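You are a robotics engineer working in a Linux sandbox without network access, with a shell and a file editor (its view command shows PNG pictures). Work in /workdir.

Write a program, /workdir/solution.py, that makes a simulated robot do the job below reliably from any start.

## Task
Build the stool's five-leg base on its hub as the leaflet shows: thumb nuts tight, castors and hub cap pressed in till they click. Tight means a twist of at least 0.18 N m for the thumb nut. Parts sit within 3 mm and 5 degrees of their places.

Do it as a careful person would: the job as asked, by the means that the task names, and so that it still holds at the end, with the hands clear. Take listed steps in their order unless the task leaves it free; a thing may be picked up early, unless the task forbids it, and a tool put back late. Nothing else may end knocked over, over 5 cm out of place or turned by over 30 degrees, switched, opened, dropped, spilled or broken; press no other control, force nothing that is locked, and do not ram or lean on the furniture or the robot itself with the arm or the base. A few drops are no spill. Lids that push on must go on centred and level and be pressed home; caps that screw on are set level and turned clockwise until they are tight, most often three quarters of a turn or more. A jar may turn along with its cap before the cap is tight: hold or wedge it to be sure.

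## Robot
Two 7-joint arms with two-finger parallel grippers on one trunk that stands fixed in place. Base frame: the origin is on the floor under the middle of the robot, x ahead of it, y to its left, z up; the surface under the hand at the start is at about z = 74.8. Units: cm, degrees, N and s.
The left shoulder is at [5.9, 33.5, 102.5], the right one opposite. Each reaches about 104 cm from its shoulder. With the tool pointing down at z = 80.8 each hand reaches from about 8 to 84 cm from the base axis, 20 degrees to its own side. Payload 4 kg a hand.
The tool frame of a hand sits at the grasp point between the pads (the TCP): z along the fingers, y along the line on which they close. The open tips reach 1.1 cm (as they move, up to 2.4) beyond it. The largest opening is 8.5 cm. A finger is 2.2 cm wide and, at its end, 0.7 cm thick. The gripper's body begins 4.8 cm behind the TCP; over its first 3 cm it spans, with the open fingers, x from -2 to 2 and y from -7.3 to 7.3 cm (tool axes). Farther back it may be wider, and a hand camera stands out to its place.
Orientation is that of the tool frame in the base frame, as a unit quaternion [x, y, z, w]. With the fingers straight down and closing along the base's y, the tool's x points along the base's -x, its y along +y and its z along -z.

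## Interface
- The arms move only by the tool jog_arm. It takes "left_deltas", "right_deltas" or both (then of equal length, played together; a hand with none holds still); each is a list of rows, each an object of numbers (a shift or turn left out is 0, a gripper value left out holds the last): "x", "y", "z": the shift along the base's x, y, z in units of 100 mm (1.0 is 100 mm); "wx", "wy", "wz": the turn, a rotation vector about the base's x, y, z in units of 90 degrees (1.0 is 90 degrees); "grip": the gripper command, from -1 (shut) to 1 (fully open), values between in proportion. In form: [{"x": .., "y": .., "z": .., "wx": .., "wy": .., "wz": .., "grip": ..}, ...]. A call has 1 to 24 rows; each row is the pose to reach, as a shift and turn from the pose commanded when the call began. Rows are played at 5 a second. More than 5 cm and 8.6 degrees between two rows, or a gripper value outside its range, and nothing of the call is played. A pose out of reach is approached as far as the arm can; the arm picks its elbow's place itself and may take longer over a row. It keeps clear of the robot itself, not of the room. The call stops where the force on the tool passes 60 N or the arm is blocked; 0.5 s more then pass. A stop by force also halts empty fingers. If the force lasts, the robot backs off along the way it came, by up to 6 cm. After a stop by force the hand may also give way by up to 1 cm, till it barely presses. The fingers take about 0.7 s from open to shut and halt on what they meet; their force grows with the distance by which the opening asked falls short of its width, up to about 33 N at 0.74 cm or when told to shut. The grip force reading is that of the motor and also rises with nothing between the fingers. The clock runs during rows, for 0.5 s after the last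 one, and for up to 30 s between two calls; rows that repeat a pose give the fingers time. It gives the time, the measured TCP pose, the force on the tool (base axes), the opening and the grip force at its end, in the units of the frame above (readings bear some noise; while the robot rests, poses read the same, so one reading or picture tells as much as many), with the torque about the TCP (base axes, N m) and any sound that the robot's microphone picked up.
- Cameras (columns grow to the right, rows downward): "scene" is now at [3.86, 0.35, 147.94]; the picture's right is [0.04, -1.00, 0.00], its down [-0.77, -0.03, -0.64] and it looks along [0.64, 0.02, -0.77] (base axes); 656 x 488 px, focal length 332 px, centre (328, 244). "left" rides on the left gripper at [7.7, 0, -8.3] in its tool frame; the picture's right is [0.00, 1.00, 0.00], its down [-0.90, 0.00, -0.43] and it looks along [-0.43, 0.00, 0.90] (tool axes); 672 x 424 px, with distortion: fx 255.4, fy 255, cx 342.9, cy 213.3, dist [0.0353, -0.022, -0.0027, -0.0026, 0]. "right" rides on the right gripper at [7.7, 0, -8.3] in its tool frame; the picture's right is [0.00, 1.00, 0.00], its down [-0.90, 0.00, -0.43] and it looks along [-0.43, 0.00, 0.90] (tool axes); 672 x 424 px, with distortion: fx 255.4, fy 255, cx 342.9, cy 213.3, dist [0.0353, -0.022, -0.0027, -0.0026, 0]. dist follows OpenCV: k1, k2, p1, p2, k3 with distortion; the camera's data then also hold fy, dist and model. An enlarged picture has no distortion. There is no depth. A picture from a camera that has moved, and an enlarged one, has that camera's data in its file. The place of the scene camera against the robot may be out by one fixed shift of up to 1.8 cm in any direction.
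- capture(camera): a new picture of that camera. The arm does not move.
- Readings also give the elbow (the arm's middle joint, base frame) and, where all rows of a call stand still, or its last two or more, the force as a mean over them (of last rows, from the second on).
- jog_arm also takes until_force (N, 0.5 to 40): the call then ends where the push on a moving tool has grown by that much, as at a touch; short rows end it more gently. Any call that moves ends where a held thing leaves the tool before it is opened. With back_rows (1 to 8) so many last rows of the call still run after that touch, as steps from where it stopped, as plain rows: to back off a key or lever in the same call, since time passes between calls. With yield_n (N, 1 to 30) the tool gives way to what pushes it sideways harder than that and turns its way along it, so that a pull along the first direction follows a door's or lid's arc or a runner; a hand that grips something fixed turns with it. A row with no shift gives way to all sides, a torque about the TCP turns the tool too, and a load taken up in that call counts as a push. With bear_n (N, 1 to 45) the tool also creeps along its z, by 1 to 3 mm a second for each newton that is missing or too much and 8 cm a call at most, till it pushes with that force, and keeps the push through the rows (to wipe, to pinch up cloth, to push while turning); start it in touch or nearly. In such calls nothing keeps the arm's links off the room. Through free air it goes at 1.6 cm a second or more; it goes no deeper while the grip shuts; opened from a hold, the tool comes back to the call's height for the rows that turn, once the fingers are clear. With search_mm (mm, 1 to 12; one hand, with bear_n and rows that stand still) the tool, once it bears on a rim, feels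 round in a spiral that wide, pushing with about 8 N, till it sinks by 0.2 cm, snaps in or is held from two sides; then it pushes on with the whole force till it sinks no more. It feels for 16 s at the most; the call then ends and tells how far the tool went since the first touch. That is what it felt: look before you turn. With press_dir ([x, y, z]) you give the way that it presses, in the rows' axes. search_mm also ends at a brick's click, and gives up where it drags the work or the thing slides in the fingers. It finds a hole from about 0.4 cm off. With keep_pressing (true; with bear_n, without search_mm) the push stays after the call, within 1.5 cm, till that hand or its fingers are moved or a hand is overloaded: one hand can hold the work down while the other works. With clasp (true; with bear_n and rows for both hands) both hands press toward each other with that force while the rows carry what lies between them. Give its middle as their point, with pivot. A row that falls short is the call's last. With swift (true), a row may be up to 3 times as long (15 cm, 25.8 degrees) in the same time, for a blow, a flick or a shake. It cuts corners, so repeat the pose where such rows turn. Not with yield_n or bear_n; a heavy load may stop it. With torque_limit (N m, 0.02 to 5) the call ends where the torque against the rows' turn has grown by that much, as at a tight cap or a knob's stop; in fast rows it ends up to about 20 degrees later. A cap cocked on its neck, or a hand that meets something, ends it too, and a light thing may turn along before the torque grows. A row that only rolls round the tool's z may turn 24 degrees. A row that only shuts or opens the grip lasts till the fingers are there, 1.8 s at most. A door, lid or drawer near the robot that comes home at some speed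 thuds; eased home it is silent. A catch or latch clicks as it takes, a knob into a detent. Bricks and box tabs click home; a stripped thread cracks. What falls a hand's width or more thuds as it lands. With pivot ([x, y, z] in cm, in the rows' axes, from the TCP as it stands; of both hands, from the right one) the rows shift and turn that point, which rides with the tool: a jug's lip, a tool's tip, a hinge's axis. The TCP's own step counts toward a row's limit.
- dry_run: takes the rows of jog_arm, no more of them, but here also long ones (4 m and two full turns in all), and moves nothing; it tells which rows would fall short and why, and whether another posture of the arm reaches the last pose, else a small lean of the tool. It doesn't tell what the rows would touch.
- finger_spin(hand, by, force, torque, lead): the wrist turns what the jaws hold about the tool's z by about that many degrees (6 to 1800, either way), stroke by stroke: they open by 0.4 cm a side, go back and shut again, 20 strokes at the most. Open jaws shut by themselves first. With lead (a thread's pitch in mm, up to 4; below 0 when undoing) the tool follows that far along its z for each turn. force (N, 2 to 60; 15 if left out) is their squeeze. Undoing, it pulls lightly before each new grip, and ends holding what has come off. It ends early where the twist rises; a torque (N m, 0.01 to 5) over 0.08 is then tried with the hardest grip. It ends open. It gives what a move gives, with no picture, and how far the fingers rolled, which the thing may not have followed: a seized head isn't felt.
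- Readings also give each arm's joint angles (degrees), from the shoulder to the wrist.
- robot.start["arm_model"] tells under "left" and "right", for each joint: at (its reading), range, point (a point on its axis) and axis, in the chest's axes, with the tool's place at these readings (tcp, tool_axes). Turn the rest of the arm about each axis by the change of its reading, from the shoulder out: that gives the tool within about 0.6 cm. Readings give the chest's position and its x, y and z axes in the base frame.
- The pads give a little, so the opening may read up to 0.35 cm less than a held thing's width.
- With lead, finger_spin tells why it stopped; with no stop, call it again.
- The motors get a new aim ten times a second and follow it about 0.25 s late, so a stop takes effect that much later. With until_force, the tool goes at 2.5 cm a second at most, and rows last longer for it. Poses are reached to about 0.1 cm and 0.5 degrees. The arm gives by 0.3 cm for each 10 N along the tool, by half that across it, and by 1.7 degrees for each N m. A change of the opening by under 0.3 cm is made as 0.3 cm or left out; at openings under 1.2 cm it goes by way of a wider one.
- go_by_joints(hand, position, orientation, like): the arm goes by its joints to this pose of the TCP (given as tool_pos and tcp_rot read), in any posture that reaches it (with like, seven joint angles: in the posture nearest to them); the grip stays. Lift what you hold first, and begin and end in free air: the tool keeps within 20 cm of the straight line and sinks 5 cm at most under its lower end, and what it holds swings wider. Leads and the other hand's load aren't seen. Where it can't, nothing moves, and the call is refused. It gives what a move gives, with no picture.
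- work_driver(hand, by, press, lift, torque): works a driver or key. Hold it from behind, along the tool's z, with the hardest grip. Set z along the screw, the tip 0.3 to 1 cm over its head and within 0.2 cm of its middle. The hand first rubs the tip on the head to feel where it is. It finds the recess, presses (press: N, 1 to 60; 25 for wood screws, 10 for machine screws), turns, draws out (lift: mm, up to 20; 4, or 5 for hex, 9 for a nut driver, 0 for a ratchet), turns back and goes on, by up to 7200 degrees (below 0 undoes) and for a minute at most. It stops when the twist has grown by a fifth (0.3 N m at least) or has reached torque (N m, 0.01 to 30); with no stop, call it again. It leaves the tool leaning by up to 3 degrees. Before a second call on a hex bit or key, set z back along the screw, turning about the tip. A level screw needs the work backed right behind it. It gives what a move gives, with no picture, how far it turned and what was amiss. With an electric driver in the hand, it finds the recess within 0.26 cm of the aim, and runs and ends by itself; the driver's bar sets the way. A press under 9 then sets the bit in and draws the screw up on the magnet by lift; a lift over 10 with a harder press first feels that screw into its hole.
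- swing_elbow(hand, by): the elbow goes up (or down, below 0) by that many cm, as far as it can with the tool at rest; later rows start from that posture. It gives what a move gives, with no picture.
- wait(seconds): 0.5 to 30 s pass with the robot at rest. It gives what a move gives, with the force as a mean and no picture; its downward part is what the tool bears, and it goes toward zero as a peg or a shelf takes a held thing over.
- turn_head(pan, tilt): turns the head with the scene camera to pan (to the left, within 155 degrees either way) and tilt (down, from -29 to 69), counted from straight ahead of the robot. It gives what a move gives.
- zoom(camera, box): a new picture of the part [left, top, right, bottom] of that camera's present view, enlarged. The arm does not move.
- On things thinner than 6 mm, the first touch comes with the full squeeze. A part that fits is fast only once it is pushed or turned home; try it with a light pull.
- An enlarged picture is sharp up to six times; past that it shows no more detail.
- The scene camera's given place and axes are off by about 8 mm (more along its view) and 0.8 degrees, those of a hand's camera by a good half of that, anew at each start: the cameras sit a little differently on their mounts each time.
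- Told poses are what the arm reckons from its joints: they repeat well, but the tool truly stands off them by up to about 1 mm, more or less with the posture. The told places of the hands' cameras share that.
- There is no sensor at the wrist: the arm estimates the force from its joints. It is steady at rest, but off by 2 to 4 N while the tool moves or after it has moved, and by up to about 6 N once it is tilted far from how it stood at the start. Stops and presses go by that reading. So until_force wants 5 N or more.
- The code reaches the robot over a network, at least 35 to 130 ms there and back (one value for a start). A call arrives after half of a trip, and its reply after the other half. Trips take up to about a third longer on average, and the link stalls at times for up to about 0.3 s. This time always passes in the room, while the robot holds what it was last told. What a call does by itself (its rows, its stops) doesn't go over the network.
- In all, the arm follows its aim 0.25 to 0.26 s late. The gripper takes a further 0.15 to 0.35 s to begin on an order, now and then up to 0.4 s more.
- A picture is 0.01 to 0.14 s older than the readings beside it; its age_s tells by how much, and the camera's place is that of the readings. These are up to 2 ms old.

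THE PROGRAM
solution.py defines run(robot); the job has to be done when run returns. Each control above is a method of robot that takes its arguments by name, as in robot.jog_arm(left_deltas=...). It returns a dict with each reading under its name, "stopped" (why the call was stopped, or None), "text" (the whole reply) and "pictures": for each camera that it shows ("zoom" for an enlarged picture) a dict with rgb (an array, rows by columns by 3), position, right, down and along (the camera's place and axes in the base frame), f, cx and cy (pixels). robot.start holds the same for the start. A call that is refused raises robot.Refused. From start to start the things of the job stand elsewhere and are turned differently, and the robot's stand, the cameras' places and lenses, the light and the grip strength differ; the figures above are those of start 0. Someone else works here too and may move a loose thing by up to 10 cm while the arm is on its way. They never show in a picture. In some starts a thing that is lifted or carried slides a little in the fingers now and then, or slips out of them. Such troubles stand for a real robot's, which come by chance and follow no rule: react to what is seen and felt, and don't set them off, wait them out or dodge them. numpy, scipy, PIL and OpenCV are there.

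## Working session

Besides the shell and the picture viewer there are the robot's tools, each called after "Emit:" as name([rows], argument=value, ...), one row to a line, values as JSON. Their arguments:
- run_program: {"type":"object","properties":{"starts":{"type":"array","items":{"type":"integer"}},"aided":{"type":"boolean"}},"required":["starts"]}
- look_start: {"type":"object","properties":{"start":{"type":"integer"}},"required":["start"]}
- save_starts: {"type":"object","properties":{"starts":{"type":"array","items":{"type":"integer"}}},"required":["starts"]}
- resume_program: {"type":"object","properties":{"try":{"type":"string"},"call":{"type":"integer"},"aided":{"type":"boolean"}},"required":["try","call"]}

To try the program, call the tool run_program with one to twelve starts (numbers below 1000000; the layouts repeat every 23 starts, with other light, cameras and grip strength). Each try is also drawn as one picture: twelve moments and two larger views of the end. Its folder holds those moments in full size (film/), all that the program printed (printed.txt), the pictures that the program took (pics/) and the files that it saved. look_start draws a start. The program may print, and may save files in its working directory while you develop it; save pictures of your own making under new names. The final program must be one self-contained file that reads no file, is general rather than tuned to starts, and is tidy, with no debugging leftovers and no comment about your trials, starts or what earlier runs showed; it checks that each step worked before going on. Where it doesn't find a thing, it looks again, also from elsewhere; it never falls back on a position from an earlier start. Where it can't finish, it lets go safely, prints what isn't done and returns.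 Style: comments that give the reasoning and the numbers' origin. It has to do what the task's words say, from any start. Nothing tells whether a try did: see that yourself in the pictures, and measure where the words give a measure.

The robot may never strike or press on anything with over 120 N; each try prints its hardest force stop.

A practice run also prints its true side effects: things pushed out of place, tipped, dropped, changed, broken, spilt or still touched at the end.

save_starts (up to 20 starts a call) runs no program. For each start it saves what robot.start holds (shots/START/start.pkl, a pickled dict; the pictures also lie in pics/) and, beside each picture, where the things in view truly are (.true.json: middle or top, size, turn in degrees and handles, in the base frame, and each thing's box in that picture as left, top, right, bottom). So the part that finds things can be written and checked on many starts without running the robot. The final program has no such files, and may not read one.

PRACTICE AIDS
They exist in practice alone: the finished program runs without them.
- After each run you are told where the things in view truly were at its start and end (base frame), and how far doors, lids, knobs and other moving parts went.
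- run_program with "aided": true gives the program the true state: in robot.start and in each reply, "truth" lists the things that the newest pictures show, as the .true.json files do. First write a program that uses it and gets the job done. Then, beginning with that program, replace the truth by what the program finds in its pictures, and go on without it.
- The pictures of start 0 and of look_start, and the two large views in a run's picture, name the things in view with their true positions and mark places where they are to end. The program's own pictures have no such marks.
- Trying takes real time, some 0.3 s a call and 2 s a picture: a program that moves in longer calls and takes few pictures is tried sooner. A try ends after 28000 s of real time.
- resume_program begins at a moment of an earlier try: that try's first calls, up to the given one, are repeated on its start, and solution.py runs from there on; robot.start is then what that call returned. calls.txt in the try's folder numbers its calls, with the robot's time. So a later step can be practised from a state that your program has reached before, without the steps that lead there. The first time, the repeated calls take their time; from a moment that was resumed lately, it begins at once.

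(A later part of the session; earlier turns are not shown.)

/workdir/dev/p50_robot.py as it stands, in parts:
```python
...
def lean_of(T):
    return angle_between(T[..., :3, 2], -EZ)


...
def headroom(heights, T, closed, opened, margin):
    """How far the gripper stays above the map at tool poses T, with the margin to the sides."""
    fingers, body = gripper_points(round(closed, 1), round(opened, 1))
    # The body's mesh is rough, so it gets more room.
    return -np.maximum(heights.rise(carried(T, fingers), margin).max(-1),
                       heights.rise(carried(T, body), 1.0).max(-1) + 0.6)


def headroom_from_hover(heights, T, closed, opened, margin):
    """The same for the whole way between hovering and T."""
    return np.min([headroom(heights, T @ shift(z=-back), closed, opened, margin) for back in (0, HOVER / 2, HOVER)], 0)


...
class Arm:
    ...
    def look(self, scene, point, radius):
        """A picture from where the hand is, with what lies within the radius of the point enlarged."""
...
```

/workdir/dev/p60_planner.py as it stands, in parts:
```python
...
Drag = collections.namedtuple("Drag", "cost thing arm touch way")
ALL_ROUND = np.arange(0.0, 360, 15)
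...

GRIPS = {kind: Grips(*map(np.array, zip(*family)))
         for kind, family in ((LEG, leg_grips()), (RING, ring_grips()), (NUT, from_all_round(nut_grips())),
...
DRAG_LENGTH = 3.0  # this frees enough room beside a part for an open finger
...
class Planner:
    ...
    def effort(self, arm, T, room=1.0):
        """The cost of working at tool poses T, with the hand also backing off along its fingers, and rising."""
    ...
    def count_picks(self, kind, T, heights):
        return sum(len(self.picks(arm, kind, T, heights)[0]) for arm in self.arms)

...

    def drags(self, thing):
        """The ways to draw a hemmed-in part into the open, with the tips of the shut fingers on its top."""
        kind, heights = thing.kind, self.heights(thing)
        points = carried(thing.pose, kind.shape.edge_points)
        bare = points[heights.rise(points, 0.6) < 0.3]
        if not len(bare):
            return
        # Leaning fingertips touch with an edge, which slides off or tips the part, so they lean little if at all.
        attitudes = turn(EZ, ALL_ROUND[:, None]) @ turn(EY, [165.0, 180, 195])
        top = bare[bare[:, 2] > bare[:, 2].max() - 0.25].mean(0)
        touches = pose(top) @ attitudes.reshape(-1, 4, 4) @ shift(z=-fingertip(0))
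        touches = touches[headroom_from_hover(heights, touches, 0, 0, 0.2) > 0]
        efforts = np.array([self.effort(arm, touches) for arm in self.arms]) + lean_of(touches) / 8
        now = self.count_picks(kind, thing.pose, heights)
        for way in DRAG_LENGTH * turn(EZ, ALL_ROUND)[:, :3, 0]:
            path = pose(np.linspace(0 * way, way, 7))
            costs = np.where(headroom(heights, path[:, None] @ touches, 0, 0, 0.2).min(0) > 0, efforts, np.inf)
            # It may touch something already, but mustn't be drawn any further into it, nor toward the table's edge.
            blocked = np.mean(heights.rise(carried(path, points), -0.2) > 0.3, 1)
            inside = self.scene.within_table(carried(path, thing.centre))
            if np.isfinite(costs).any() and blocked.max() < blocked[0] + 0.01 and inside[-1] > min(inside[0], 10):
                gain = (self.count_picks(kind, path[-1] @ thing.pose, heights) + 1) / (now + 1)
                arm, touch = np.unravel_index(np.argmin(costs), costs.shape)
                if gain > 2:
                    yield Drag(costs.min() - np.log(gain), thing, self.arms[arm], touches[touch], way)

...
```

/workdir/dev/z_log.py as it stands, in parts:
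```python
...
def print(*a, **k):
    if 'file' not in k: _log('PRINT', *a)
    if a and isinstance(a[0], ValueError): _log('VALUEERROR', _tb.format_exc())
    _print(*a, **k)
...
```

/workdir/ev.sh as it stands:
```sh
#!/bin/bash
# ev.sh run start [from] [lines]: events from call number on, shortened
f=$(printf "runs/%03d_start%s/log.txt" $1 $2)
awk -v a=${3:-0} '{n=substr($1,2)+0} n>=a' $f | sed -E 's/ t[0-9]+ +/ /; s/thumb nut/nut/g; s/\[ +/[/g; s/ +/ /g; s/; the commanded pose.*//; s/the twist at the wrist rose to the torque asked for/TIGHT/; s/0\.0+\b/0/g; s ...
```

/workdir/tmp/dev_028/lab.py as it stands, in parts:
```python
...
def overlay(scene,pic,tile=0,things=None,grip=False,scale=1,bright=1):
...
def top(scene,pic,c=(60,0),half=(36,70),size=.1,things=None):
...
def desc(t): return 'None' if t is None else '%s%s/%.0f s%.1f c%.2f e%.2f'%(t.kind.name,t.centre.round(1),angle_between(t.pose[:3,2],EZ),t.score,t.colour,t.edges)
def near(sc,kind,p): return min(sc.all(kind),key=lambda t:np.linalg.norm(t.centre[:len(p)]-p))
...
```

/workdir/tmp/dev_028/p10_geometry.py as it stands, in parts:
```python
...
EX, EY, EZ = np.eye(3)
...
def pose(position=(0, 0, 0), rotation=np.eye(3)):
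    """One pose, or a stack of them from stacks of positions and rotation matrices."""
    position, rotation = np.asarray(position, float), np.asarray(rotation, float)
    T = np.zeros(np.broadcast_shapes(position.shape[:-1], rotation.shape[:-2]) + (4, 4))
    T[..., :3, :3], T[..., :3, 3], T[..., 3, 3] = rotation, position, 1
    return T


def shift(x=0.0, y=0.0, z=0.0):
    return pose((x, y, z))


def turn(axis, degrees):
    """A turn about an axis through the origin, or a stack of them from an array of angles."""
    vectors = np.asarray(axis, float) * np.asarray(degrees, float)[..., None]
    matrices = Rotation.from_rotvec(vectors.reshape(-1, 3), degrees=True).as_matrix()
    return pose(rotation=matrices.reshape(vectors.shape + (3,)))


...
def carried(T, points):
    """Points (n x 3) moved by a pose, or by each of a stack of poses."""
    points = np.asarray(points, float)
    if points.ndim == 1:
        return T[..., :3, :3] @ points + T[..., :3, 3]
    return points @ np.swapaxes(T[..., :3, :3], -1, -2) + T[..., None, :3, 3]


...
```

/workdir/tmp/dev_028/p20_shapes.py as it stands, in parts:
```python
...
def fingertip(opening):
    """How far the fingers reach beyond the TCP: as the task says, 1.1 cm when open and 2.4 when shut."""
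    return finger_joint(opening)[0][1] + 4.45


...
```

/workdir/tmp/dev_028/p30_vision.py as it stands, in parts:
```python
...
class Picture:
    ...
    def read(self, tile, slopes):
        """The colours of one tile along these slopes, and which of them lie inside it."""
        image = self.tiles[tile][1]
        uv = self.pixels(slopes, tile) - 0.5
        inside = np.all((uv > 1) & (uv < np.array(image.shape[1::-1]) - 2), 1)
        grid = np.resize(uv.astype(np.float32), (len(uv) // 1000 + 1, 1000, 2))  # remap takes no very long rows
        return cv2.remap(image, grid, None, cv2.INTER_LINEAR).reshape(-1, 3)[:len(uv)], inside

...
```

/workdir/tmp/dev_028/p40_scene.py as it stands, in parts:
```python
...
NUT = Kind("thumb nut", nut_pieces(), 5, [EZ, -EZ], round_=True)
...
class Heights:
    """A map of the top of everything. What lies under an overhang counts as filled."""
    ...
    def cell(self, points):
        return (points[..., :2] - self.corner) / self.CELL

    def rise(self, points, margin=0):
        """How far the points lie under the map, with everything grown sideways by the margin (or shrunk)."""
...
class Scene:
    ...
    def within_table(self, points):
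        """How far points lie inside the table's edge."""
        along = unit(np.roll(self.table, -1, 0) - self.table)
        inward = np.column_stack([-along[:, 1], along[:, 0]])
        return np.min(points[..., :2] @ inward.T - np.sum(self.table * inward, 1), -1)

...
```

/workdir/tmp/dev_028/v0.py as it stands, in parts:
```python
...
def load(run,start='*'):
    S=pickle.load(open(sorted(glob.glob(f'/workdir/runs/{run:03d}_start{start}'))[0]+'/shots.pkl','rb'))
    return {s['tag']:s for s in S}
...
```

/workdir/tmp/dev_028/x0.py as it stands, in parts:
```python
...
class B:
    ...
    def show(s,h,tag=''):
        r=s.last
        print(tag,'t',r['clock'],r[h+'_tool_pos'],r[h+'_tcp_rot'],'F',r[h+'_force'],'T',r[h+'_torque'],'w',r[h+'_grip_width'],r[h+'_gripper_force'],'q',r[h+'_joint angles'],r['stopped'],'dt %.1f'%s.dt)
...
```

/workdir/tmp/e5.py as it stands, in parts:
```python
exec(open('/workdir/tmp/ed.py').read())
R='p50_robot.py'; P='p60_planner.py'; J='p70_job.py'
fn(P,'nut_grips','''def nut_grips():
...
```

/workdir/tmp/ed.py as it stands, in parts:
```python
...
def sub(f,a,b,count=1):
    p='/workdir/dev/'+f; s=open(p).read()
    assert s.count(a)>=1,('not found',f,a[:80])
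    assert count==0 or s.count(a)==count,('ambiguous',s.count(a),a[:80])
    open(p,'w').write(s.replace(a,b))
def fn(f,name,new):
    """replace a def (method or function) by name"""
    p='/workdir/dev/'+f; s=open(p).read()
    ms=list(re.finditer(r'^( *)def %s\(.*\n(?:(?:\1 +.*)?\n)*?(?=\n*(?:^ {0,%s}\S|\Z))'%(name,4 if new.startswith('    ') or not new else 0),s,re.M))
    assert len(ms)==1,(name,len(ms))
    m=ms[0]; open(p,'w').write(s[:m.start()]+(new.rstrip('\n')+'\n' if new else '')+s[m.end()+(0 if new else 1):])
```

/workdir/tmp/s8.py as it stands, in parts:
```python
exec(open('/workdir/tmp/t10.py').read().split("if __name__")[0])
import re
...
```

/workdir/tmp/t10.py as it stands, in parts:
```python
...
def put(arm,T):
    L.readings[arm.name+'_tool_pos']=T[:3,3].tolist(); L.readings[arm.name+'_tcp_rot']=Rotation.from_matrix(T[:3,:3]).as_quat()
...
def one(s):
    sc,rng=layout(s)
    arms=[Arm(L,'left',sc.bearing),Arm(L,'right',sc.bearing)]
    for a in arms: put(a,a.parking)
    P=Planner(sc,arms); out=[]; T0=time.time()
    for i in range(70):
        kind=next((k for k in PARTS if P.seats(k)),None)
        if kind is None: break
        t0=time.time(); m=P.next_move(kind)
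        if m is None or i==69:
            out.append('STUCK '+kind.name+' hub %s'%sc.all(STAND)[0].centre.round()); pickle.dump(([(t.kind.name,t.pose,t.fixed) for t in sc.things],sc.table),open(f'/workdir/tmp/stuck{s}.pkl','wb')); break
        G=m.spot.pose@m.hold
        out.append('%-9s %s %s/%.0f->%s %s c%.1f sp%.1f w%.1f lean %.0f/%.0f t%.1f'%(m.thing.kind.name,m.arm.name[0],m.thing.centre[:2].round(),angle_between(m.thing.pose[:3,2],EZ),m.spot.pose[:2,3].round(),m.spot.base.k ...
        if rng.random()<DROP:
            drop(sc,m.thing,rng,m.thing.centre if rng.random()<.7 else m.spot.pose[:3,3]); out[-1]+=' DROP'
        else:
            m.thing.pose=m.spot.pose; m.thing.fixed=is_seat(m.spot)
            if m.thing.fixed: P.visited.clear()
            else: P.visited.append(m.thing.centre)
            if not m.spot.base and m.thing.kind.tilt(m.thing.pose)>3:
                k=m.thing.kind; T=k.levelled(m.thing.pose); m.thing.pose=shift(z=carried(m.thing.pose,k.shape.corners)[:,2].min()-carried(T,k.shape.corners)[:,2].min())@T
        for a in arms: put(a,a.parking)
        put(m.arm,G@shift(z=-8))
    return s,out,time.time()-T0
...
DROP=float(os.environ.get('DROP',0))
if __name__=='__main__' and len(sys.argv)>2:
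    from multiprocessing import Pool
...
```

```bash
cd /workdir; ./ev.sh 34 0 595 75 170 | grep -vE "between|lower|in hand|spin"; echo; ./ev.sh 34 3 790 75 170 | grep -vE "between|lower|in hand|spin"
```

```text
#602 INJECT nut [59.81 7.35 77.63]
#602 PRINT a part was let go for practice
#603 look everywhere; missing []
#613 refresh 1s new nut[59.9 7.3 76.4]/0 e0.44; gone nut[65. 18.1 75.2]
#613 table 20 ['hub[51.5 4.4 77.8]/0 e0.25', 'kit[51.4 -28.5 75.6]/0 e0.37', 'leaflet[86.5 4.3 87.3]/0 e0.47']
#613 inspect right nut[80.4 -31.6 75.2]/0 e0.82 -> free[68. -30 75.] c2.4 w2.6+2.0 lean 15/15
#619 TRANSFER right nut[80.4 -31.6 75.2]/0 e0.70 -> free[68. -30 75.] c-0.7 w2.6+2.0 lean 15/15
#637 inspect right nut[67.6 -29.7 76. ]/0 e0.72 -> hub[52. -1. 80.] c0.3 w2.6+2.0 lean 0/0
#643 TRANSFER right nut[67.7 -29.7 76. ]/0 e0.73 -> hub[52. -1. 80.] c-1.2 w2.6+2.0 lean 0/0
#654 INJECT nut [55.48 11.69 77.63]
#654 PRINT a part was let go for practice
#655 look everywhere; missing []
#665 refresh 1s new nut[58.3 10.6 76.4]/66 e0.45; gone nut[67.7 -29.7 76. ]
#665 table 20 ['hub[51.5 4.4 77.8]/0 e0.25', 'kit[51.4 -28.5 75.6]/0 e0.37', 'leaflet[86.5 4.3 87.3]/0 e0.47']
#665 inspect right nut[60.1 -44. 75.2]/65 e0.88 -> free[57. -32. 75.] c3.5 w2.6+2.0 lean 35/30
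#670 TRANSFER right nut[60 -44. 75.2]/65 e0.84 -> free[57. -32. 75.] c0.3 w2.6+2.0 lean 35/30
#689 inspect right nut[57.5 -32. 76. ]/0 e0.84 -> hub[52. -1. 80.] c0.3 w2.6+2.0 lean 0/0
#694 TRANSFER right nut[57.6 -32. 76. ]/0 e0.76 -> hub[52. -1. 80.] c-1.2 w2.6+2.0 lean 0/0
#696 short row 11 (row 11: joint 7 at its end (1 is at the shoulder); short by 0.9 cm and 64.0 degrees; another posture of the arm reaches the last pose)
#697 TRANSFER right nut[57.6 -32. 76. ]/0 e0.76 -> hub[52. -1. 80.] c-1.2 w2.6+2.0 lean 0/0
#718 sits True e0.78 [-0.02 -0.01 -0.03] 0.3 true[0.05 0.14 -0.03]/0
#718 inspect left nut[59.9 7.3 76.4]/0 e0.31 -> free[42. 23. 74.] c6.2 w2.6+0.6 lean 15/15
#727 refresh 0s new nut[60.2 6.6 76.4]/64 e0.86; gone nut[59.9 7.3 76.4]
#727 inspect left nut[58.3 10.6 76.4]/66 e0.84 -> free[70 13. 74.] c7.9 w2.6+0.6 lean 17/60
#731 inspect left nut[58.3 10.6 76.4]/65 e0.83 -> free[65. 17. 75.] c10.2 w2.6+0.6 lean 19/15
#732 short row 11 (row 11: joint 7 at its end (1 is at the shoulder); short by 0.7 cm and 39.0 degrees; another posture of the arm reaches the last pose)
#733 inspect left nut[58.3 10.6 76.4]/65 e0.83 -> free[73. 22. 75.] c10.3 w2.6+0.6 lean 19/15
#737 inspect left nut[58.3 10.6 76.4]/65 e0.83 -> free[70 13. 74.] c7.7 w2.6+0.6 lean 14/60
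#741 TRANSFER left nut[58.3 10.6 76.4]/65 e0.81 -> free[70 13. 74.] c6.2 w2.6+0.6 lean 13/60
#759 inspect left nut[70 13. 75.2]/0 e0.87 -> hub[46. 1. 80.] c0.4 w2.6+2.0 lean 0/0
#765 TRANSFER left nut[70 13.1 75.2]/0 e0.79 -> hub[46. 1. 80.] c-1.1 w2.6+2.0 lean 0/0
#776 INJECT nut [39.27 8.99 77.63]
#776 PRINT a part was let go for practice
#777 heard thud
#777 look everywhere; missing []
#787 refresh 1s gone nut[70 13.1 75.2]
#787 table 19 ['hub[51.5 4.4 77.8]/0 e0.25', 'kit[51.4 -28.5 75.6]/0 e0.37', 'leaflet[86.5 4.3 87.3]/0 e0.47']
#889 inspect left nut[56. 12.8 76.4]/0 e0.77 -> free[48. 26. 74.] c4.1 w2.6+0.8 lean 15/15
#894 TRANSFER left nut[56. 12.7 76.4]/0 e0.83 -> free[48. 26. 74.] c2.6 w2.6+0.8 lean 15/15
#912 inspect left nut[47.6 25.5 75.2]/0 e0.84 -> hub[52. 9. 80.] c0.2 w2.6+2.0 lean 0/0
#919 TRANSFER left nut[47.5 25.4 75.2]/0 e0.79 -> hub[52. 9. 80.] c-1.3 w2.6+2.0 lean 0/0
#940 sits True e0.79 [0.03 -0.02 0.05] 0.8 true[0.06 0.08 -0.01]/0
#940 study nut[60.2 6.5 76.4]/61 e0.82
#952 cross 2 nut[60.2 6.6 76.4]/63 e0.86 [-0.88 -0.17 0.45] true[0.11 0.13 -0.06]/64
#952 PRINT there is no way to go on with the nut
#953 look everywhere; missing ['nut']
#963 table 19 ['hub[51.5 4.4 77.8]/0 e0.25', 'kit[51.4 -28.5 75.6]/0 e0.37', 'leaflet[86.5 4.3 87.3]/0 e0.47', 'nut[60.2 6.6 76.4]/63 e0.86']
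#1061 PRINT there is no way to go on with the nut

#798 INJECT nut [44.22 -3.35 77.63]
#798 PRINT a part was let go for practice
#799 look everywhere; missing ['nut']
#809 refresh 1s gone nut[70.2 13.2 75.2]
#809 table 18 ['hub[51.6 4.5 77.8]/0 e0.17', 'kit[51.6 -28.4 75.6]/0 e0.34', 'leaflet[86.3 4.4 87.3]/0 e0.48', 'clamp ring[50.1 4.5 80.6]/0 e0.55']
#813 refresh 0s new nut[44.6 -2.5 76.4]/67 e0.66
#909 inspect left nut[46.6 -6.5 76.5]/88 e0.91 -> free[65. 24. 75.] c6.3 w2.6+2.0 lean 10/0
#915 inspect right nut[46.6 -6.5 76.6]/90 e0.87 -> free[50 28. 74.] c7.6 w2.6+2.0 lean 41/50
#924 TRANSFER right nut[46.7 -6.5 76.6]/90 e0.91 -> free[53. -27. 75.] c6.3 w2.6+0.8 lean 41/50
#926 short row 12 (row 12: joint 2, 7 at its end (1 is at the shoulder); short by 1.4 cm and 51.0 degrees; another posture of the arm reaches the last pose)
#927 TRANSFER right nut[46.7 -6.5 76.6]/90 e0.91 -> free[60 -27. 75.] c7.4 w2.6+0.8 lean 41/50
#928 short row 11, 12 (row 11: joint 7 at its end (1 is at the shoulder); short by 0.5 cm and 43.0 degrees; another posture of the arm reaches the last pose)
#929 TRANSFER right nut[46.7 -6.5 76.6]/90 e0.91 -> free[50 28. 74.] c7.4 w2.6+0.8 lean 41/50
#949 inspect left nut[50.1 28.1 75.2]/0 e0.55 -> hub[52. 9. 80.] c1.0 w2.6+2.0 lean 0/0
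#957 TRANSFER left nut[50.1 28.2 75.2]/0 e0.78 -> hub[52. 9. 80.] c-1.3 w2.6+2.0 lean 0/0
#969 INJECT nut [40.18 1.04 77.63]
#969 PRINT a part was let go for practice
#970 look everywhere; missing ['nut']
#980 refresh 1s new nut[40.3 1.1 76.4]/0 e0.43; gone nut[50.1 28.2 75.2]
#980 table 19 ['hub[51.6 4.5 77.8]/0 e0.17', 'kit[51.6 -28.4 75.6]/0 e0.34', 'leaflet[86.3 4.4 87.3]/0 e0.48', 'clamp ring[50.1 4.5 80.6]/0 e0.55']
#1082 inspect right nut[40.3 1.1 76.4]/0 e0.89 -> free[43. 23. 74.] c4.8 w2.6+0.8 lean 15/15
#1089 TRANSFER right nut[40.3 1.1 76.4]/0 e0.72 -> free[43. 23. 74.] c2.7 w2.6+0.8 lean 15/15
#1109 inspect right nut[42.6 23.2 75.2]/0 e0.73 -> hub[46. 8. 80.] c0.4 w2.6+2.0 lean 0/0
#1115 TRANSFER right nut[42.6 23.2 75.2]/0 e0.79 -> hub[46. 8. 80.] c-1.1 w2.6+2.0 lean 0/0
#1116 short row 11 (row 11: joint 7 at its end (1 is at the shoulder); short by 0.5 cm and 57.0 degrees; another posture of the arm reaches the last pose)
#1117 TRANSFER right nut[42.6 23.2 75.2]/0 e0.79 -> hub[46. 8. 80.] c-1.1 w2.6+2.0 lean 0/0
#1137 sits True e0.80 [0.03 0 0.02] 0.2 true[-0.06 0.08 -0.03]/0
#1137 study nut[44.6 -2.6 76.4]/64 e0.90
#1149 cross 3 nut[44.6 -2.6 76.4]/64 e0.80 [-0.83 0.33 0.44] true[-0.1 0.05 -0.08]/64
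#1149 PRINT there is no way to go on with the nut
#1150 look everywhere; missing ['nut']
#1159 table 19 ['hub[51.6 4.5 77.8]/0 e0.17', 'kit[51.6 -28.4 75.6]/0 e0.34', 'leaflet[86.3 4.4 87.3]/0 e0.48', 'clamp ring[50.1 4.5 80.6]/0 e0.55', 'nut[44.6 -2.6 76.4]/
#1258 PRINT there is no way to go on with the nut
#1259 look everywhere; missing ['nut']
#1267 table 19 ['hub[51.6 4.5 77.8]/0 e0.17', 'kit[51.6 -28.4 75.6]/0 e0.34', 'leaflet[86.3 4.4 87.3]/0 e0.48', 'clamp ring[50.1 4.5 80.6]/0 e0.55', 'nut[44.6 -2.5 76.4]/
#1367 PRINT there is no way to go on with the nut
#1368 look everywhere; missing ['nut']
#1376 table 19 ['hub[51.6 4.5 77.8]/0 e0.17', 'kit[51.6 -28.4 75.6]/0 e0.34', 'leaflet[86.3 4.4 87.3]/0 e0.48', 'clamp ring[50.1 4.5 80.6]/0 e0.55', 'nut[44.6 -2.5 76.4]/
#1477 PRINT there is no way to go on with the nut
#1478 look everywhere; missing ['nut']
#1486 table 19 ['hub[51.6 4.5 77.8]/0 e0.17', 'kit[51.6 -28.4 75.6]/0 e0.34', 'leaflet[86.3 4.4 87.3]/0 e0.48', 'clamp ring[50.1 4.5 80.6]/0 e0.55', 'nut[44.5 -2.5 76.4]/
#1589 PRINT there is no way to go on with the nut
#1590 look everywhere; missing ['nut']
#1598 table 19 ['hub[51.6 4.5 77.8]/0 e0.17', 'kit[51.6 -28.4 75.6]/0 e0.34', 'leaflet[86.3 4.4 87.3]/0 e0.48', 'clamp ring[50.1 4.5 80.6]/0 e0.55', 'nut[44.5 -2.6 76.4]/
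#1697 PRINT there is no way to go on with the nut
#1698 look everywhere; missing ['nut']
#1706 table 19 ['hub[51.6 4.5 77.8]/0 e0.17', 'kit[51.6 -28.4 75.6]/0 e0.34', 'leaflet[86.3 4.4 87.3]/0 e0.48', 'clamp ring[50.1 4.5 80.6]/0 e0.55', 'nut[44.5 -2.5 76.4]/
#1804 PRINT there is no way to go on with the nut
#1805 look everywhere; missing ['nut']
#1814 table 19 ['hub[51.6 4.5 77.8]/0 e0.17', 'kit[51.6 -28.4 75.6]/0 e0.34', 'leaflet[86.3 4.4 87.3]/0 e0.48', 'clamp ring[50.1 4.5 80.6]/0 e0.55', 'nut[44.5 -2.5 76.4]/
#1915 PRINT there is no way to go on with the nut
#1916 look everywhere; missing ['nut']
#1924 table 19 ['hub[51.6 4.5 77.8]/0 e0.17', 'kit[51.6 -28.4 75.6]/0 e0.34', 'leaflet[86.3 4.4 87.3]/0 e0.48', 'clamp ring[50.1 4.5 80.6]/0 e0.55', 'nut[44.6 -2.5 76.4]/
#2025 PRINT there is no way to go on with the nut
#2026 look everywhere; missing ['nut']
#2034 table 19 ['hub[51.6 4.5 77.8]/0 e0.17', 'kit[51.6 -28.4 75.6]/0 e0.34', 'leaflet[86.3 4.4 87.3]/0 e0.48', 'clamp ring[50.1 4.5 80.6]/0 e0.55', 'nut[44.5 -2.5 76.4]/
#2136 PRINT there is no way to go on with the nut
#2137 look everywhere; missing ['nut']
#2145 table 19 ['hub[51.6 4.5 77.8]/0 e0.17', 'kit[51.6 -28.4 75.6]/0 e0.34', 'leaflet[86.3 4.4 87.3]/0 e0.48', 'clamp ring[50.1 4.5 80.6]/0 e0.55', 'nut[44.6 -2.5 76.4]/
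#2247 PRINT there is no way to go on with the nut
#2248 look everywhere; missing ['nut']
```

```bash
cd /workdir; cat > tmp/tr.py <<'EOF'
# tr.py run start name from to: true places of things of a name, whenever they change
import sys,glob,pickle
run,start,name,a,b=sys.argv[1:6]; last=None
for f in sorted(glob.glob('/workdir/runs/%03d_start%s/look*.pkl'%(int(run),start))):
    n=int(f[-8:-4])
    if int(a)<=n<=int(b):
        d=pickle.load(open(f,'rb')); now=[(t['centre'],t['tilt']) for t in d['truth'] or [] if name in t['name'] and t['centre'][2]<81.3]
        if now!=last: print(n,d['cam'],now)
        last=now
EOF
python tmp/tr.py 34 3 nut 790 1160 | cut -c1-200 | head -40; echo; python tmp/tr.py 34 0 nut 590 960 | cut -c1-200 | head -40
```

```text
793 left [([70.1, 13.2, 75.2], 0), ([46.5, -6.4, 76.5], 90)]
809 scene [([44.5, -2.5, 76.3], 64), ([46.5, -6.4, 76.5], 90)]
862 left [([46.5, -6.4, 76.5], 90)]
866 left [([44.5, -2.5, 76.3], 64), ([3.6, 16.1, 5.9], 90), ([46.5, -6.4, 76.5], 90)]
869 left [([46.5, -6.4, 76.5], 90)]
915 left [([44.5, -2.5, 76.3], 64), ([46.5, -6.4, 76.5], 90)]
942 right [([44.5, -2.5, 76.3], 64), ([50.1, 28.2, 77.1], 1)]
949 right [([44.5, -2.5, 76.3], 64), ([50.0, 28.2, 75.2], 0)]
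957 left [([50.0, 28.2, 75.2], 0)]
980 scene [([40.2, 1.2, 76.4], 0)]
984 right [([44.5, -2.5, 76.3], 64), ([40.2, 1.2, 76.4], 0)]
996 right [([40.2, 1.2, 76.4], 0)]
1003 right [([44.5, -2.5, 76.3], 64), ([40.2, 1.2, 76.4], 0)]
1007 right [([40.2, 1.2, 76.4], 0)]
1014 right [([44.5, -2.5, 76.3], 64), ([40.2, 1.2, 76.4], 0)]
1017 right [([40.2, 1.2, 76.4], 0)]
1029 left [([44.5, -2.5, 76.3], 64), ([40.2, 1.2, 76.4], 0)]
1032 left [([44.5, -2.5, 76.3], 64), ([3.6, 16.1, 5.9], 90), ([40.2, 1.2, 76.4], 0)]
1036 left [([40.2, 1.2, 76.4], 0)]
1089 right [([44.5, -2.5, 76.3], 64), ([40.2, 1.2, 76.4], 0)]
1102 right [([42.6, 23.2, 77.2], 1)]
1109 right [([42.5, 23.3, 75.2], 0)]
1115 right [([44.5, -2.5, 76.3], 64), ([3.6, 16.1, 5.9], 90), ([42.5, 23.3, 75.2], 0)]
1123 right [([44.5, -2.5, 76.3], 64), ([42.5, 23.3, 75.2], 0)]
1128 right []
1137 right [([44.5, -2.5, 76.3], 64)]

590 left [([65.1, 18.2, 75.2], 0), ([56.0, 12.8, 76.4], 0), ([80.4, -31.5, 75.2], 0), ([60.1, -43.9, 75.1], 65)]
613 scene [([59.9, 7.4, 76.4], 0), ([56.0, 12.8, 76.4], 0), ([80.4, -31.5, 75.2], 0), ([60.1, -43.9, 75.1], 65)]
630 right [([59.9, 7.4, 76.4], 0), ([56.0, 12.8, 76.4], 0), ([67.7, -29.6, 78.0], 0), ([60.1, -43.9, 75.1], 65)]
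637 right [([59.9, 7.4, 76.4], 0), ([56.0, 12.8, 76.4], 0), ([67.7, -29.6, 76.0], 0), ([60.1, -43.9, 75.1], 65)]
665 scene [([60.3, 6.7, 76.3], 64), ([56.0, 12.8, 76.4], 0), ([58.3, 10.8, 76.3], 65), ([60.1, -43.9, 75.1], 65)]
682 right [([60.3, 6.7, 76.3], 64), ([56.0, 12.8, 76.4], 0), ([58.3, 10.8, 76.3], 65), ([57.6, -31.8, 77.9], 1)]
689 right [([60.3, 6.7, 76.3], 64), ([56.0, 12.8, 76.4], 0), ([58.3, 10.8, 76.3], 65), ([57.6, -31.9, 76.0], 0)]
709 right [([60.3, 6.7, 76.3], 64), ([56.0, 12.8, 76.4], 0), ([58.3, 10.8, 76.3], 65)]
752 left [([60.3, 6.7, 76.3], 64), ([56.0, 12.8, 76.4], 0), ([70.0, 13.0, 77.1], 1)]
759 left [([60.3, 6.7, 76.3], 64), ([56.0, 12.8, 76.4], 0), ([70.0, 13.2, 75.2], 0)]
787 scene [([60.3, 6.7, 76.3], 64), ([56.0, 12.8, 76.4], 0), ([60.4, -16.9, 1.3], 90)]
835 left [([60.3, 6.7, 76.3], 64), ([56.0, 12.8, 76.4], 0)]
838 left [([60.3, 6.7, 76.3], 64)]
841 left [([60.3, 6.7, 76.3], 64), ([56.0, 12.8, 76.4], 0)]
845 left [([60.3, 6.7, 76.3], 64)]
851 left [([60.3, 6.7, 76.3], 64), ([56.0, 12.8, 76.4], 0)]
858 left [([60.3, 6.7, 76.3], 64)]
864 left [([60.3, 6.7, 76.3], 64), ([56.0, 12.8, 76.4], 0)]
867 left [([60.3, 6.7, 76.3], 64)]
894 left [([60.3, 6.7, 76.3], 64), ([56.0, 12.8, 76.4], 0)]
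905 left [([60.3, 6.7, 76.3], 64), ([47.6, 25.6, 77.2], 1)]
912 left [([60.3, 6.7, 76.3], 64), ([47.6, 25.6, 75.2], 0)]
931 left [([60.3, 6.7, 76.3], 64)]
```

```bash
cd /workdir; cat > tmp/e6.py <<'EOF'
exec(open('/workdir/tmp/ed.py').read())
R='p50_robot.py'; P='p60_planner.py'; J='p70_job.py'
fn(P,'drags','''    def drags(self, thing):
        """The ways to draw a hemmed-in part into the open, with the tips of the shut fingers on its top."""
        kind, heights = thing.kind, self.heights(thing)
        points = carried(thing.pose, kind.shape.edge_points)
        bare = points[heights.rise(points, 0.4) < 0.3]
        if not len(bare):
            return
        touches = pose(bare[bare[:, 2] > bare[:, 2].max() - 0.25].mean(0)) @ TOUCHES
        efforts = np.array([self.effort(arm, touches) for arm in self.arms]) + TOUCH_COSTS
        efforts[:, headroom_from_hover(heights, touches, 0, 0, 0.2) < 0] = np.inf
        now = self.count_picks(kind, thing.pose, heights)
        for way in DRAG_LENGTH * turn(EZ, ALL_ROUND)[:, :3, 0]:
            path = pose(np.linspace(0 * way, way, 7))
            costs = np.where(headroom(heights, path[:, None] @ touches, 0, 0, 0.2).min(0) > 0, efforts, np.inf)
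            # It may touch something already, but mustn't be drawn any further into it, nor toward the table's edge.
            blocked = np.mean(heights.rise(carried(path, points), -0.2) > 0.3, 1)
            inside = self.scene.within_table(carried(path, thing.centre))
            if np.isfinite(costs).any() and blocked.max() < blocked[0] + 0.01 and inside[-1] > min(inside[0], 10):
                gain = (self.count_picks(kind, path[-1] @ thing.pose, heights) + 1) / (now + 1)
                arm, touch = np.unravel_index(np.argmin(costs), costs.shape)
                if gain > 2:
                    yield Drag(costs.min() - np.log(gain), thing, self.arms[arm], touches[touch], way)
''')
sub(P,'''GRIPS = {kind''','''def touches():
    """Poses of the tool with its shut fingertips on a point, and their costs.

    The tips make a face of 2.2 by 1.5 cm. Flat and centred is best, as their edges slide off or tip the part.
    """
    for yaw, lean, aside in itertools.product(ALL_ROUND, (0, 15, -15), (0, 0.7, -0.7)):
        yield turn(EZ, yaw) @ turn(EY, 180 + lean) @ shift(aside, 0, -fingertip(0)), abs(lean) / 8 + 2 * abs(aside)


TOUCHES, TOUCH_COSTS = map(np.array, zip(*touches()))
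GRIPS = {kind''')
EOF
python tmp/e6.py; cat > tmp/t33.py <<'EOF'
exec(open('/workdir/tmp/t10.py').read().split("if __name__")[0])
def state(run,start,n):
    sc,pic,d=look(run,start,n); arms=[Arm(L,'left',sc.bearing),Arm(L,'right',sc.bearing)]
    for a in arms: put(a,a.parking)
    return sc,Planner(sc,arms),pic
if __name__=='__main__':
  ims=[]
  for run,start,n,p in ((34,0,963,(60,6.6)),(34,3,1159,(44.6,-2.6))):
    sc,P,pic=state(run,start,n); t=near(sc,NUT,p); print(desc(t),t.pose[:3,2])
    for d in sorted(P.drags(t),key=lambda d:d.cost)[:5]: print('  c%.1f'%d.cost,d.arm.name,d.way,'lean %.0f'%lean_of(d.touch),d.touch[:3,0],carried(d.touch,(0,0,fingertip(0))))
    H=Heights(sc,sc.things); c=H.cell(t.centre).astype(int); im=H.top[c[1]-40:c[1]+40,c[0]-40:c[0]+40].T[::-1,::-1]
    ims.append(cv2.resize(cv2.applyColorMap(np.clip((im-73)*22,0,255).astype(np.uint8),cv2.COLORMAP_TURBO)[...,::-1],None,fx=5,fy=5,interpolation=cv2.INTER_NEAREST))
    sc,pic,d=look(run,start,n-17); ims.append(overlay(sc,pic,1,[],bright=1.3))
  show(ims,2,width=480)
EOF
python tmp/t33.py
```

```text
thumb nut[60.2  6.6 76.4]/63 s0.0 c0.00 e0.86 [-0.03 -0.89  0.45]
thumb nut[44.6 -2.6 76.4]/64 s0.0 c0.00 e0.80 [-0.47  0.77  0.44]
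```

View /workdir/tmp/a.png

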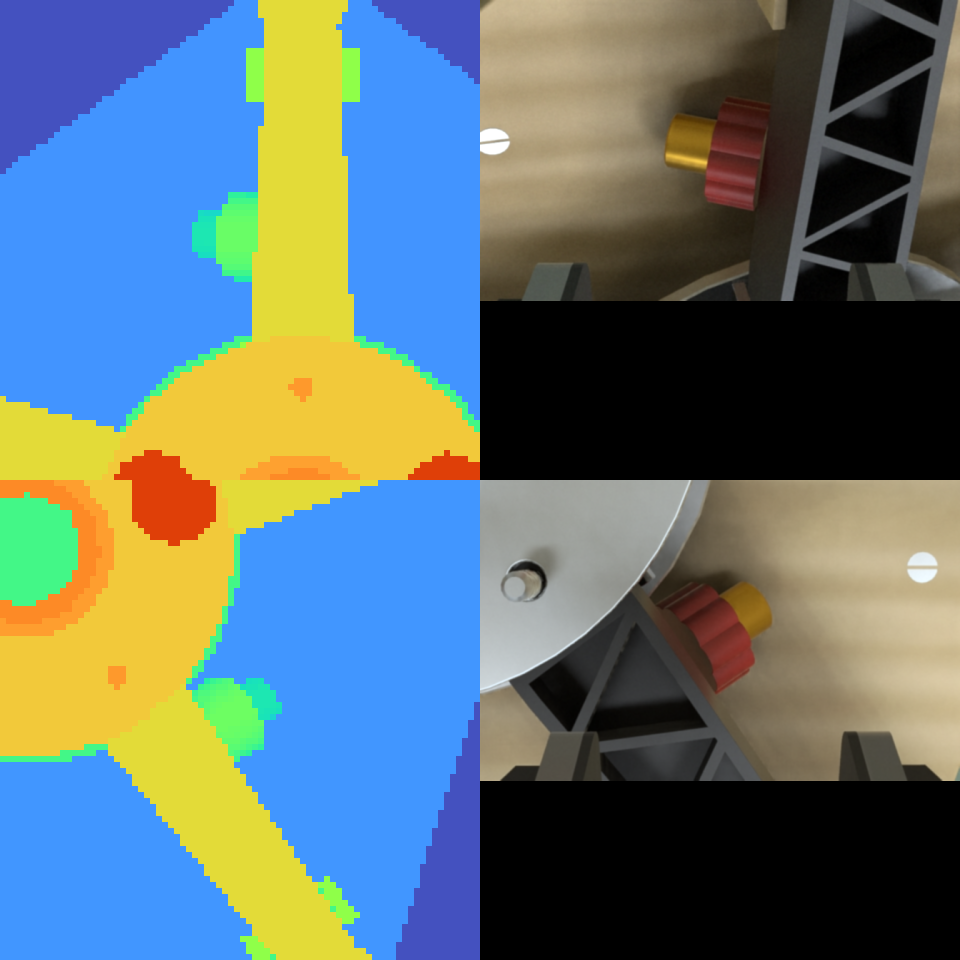

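```bash
cd /workdir; ls; ls dev tmp | head -150; md5sum solution.py tmp/final_028.py; cat mk.sh; wc -l dev/p*.py
```

```text
__pycache__
dev
ev.sh
mk.sh
mont.py
pics
runs
sh.py
shots
solution.py
start0
tmp
dev:
fit0.py
k0.py
lab.py
models0.py
p00_head.py
p10_geometry.py
p20_shapes.py
p30_vision.py
p40_scene.py
p50_robot.py
p60_planner.py
p70_job.py
v0.py
x0.py
x1.py
x2.py
z_log.py

tmp:
a.png
a.py
audit.py
b.png
b.py
c.png
c1.py
c10.py
c11.py
c2.py
c3.py
c4.py
c5.py
c6.py
c7.py
c8.py
c9.py
cal4.pkl
calls.log
cols.pkl
dev_014
dev_018
dev_021
dev_022
dev_023
dev_024
dev_028
e.py
e1.py
e10.py
e11.py
e12.py
e2.py
e3.py
e4.py
e5.py
e6.py
ed.py
endfinal.py
endpics.py
final_028.py
h0_left0.png
h0_left1.png
h0_left2.png
h0_right0.png
h0_right1.png
h0_right2.png
h0_right3.png
h0_right4.png
h0_right5.png
h1.py
h10_left0.png
h10_left1.png
h10_left2.png
h10_right0.png
h10_right1.png
h10_right2.png
h10_right3.png
h10_right4.png
h10_right5.png
h11_left0.png
h11_left1.png
h11_left2.png
h11_right0.png
h11_right1.png
h11_right2.png
h11_right3.png
h11_right4.png
h11_right5.png
h1_left0.png
h1_left1.png
h1_left2.png
h1_right0.png
h1_right1.png
h1_right2.png
h1_right3.png
h1_right4.png
h1_right5.png
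h2.py
h2_left0.png
h2_left1.png
h2_left2.png
h2_right0.png
h2_right1.png
h2_right2.png
h2_right3.png
h2_right4.png
h2_right5.png
h4_left0.png
h4_left1.png
h4_left2.png
h4_right0.png
h4_right1.png
h4_right2.png
h4_right3.png
h4_right4.png
h4_right5.png
h5_left0.png
h5_left1.png
h5_left2.png
h5_right0.png
h5_right1.png
h5_right2.png
h5_right3.png
h5_right4.png
h5_right5.png
h6_left0.png
h6_left1.png
h6_left2.png
h6_right0.png
h6_right1.png
h6_right2.png
h6_right3.png
h6_right4.png
h6_right5.png
h7_left0.png
h7_left1.png
h7_left2.png
h7_right0.png
h7_right1.png
h7_right2.png
h7_right3.png
k1.py
k2.py
k3.py
k4.py
k5.py
k6.py
k7.py
k8.py
fbeb3adbb467d4803ab5722faa7823a4  solution.py
f145ce77f42daa9fbf0277fc5fade74a  tmp/final_028.py
#!/bin/bash
# mk.sh [final]
cd /workdir; cat dev/p[0-9][0-9]_*.py > solution.py
[ "$1" == final ] || cat dev/z_log.py >> solution.py
python -m py_compile solution.py && wc -l solution.py; python tmp/lint.py
    20 dev/p00_head.py
   188 dev/p10_geometry.py
   143 dev/p20_shapes.py
   233 dev/p30_vision.py
   474 dev/p40_scene.py
   330 dev/p50_robot.py
   515 dev/p60_planner.py
   585 dev/p70_job.py
  2488 total
```

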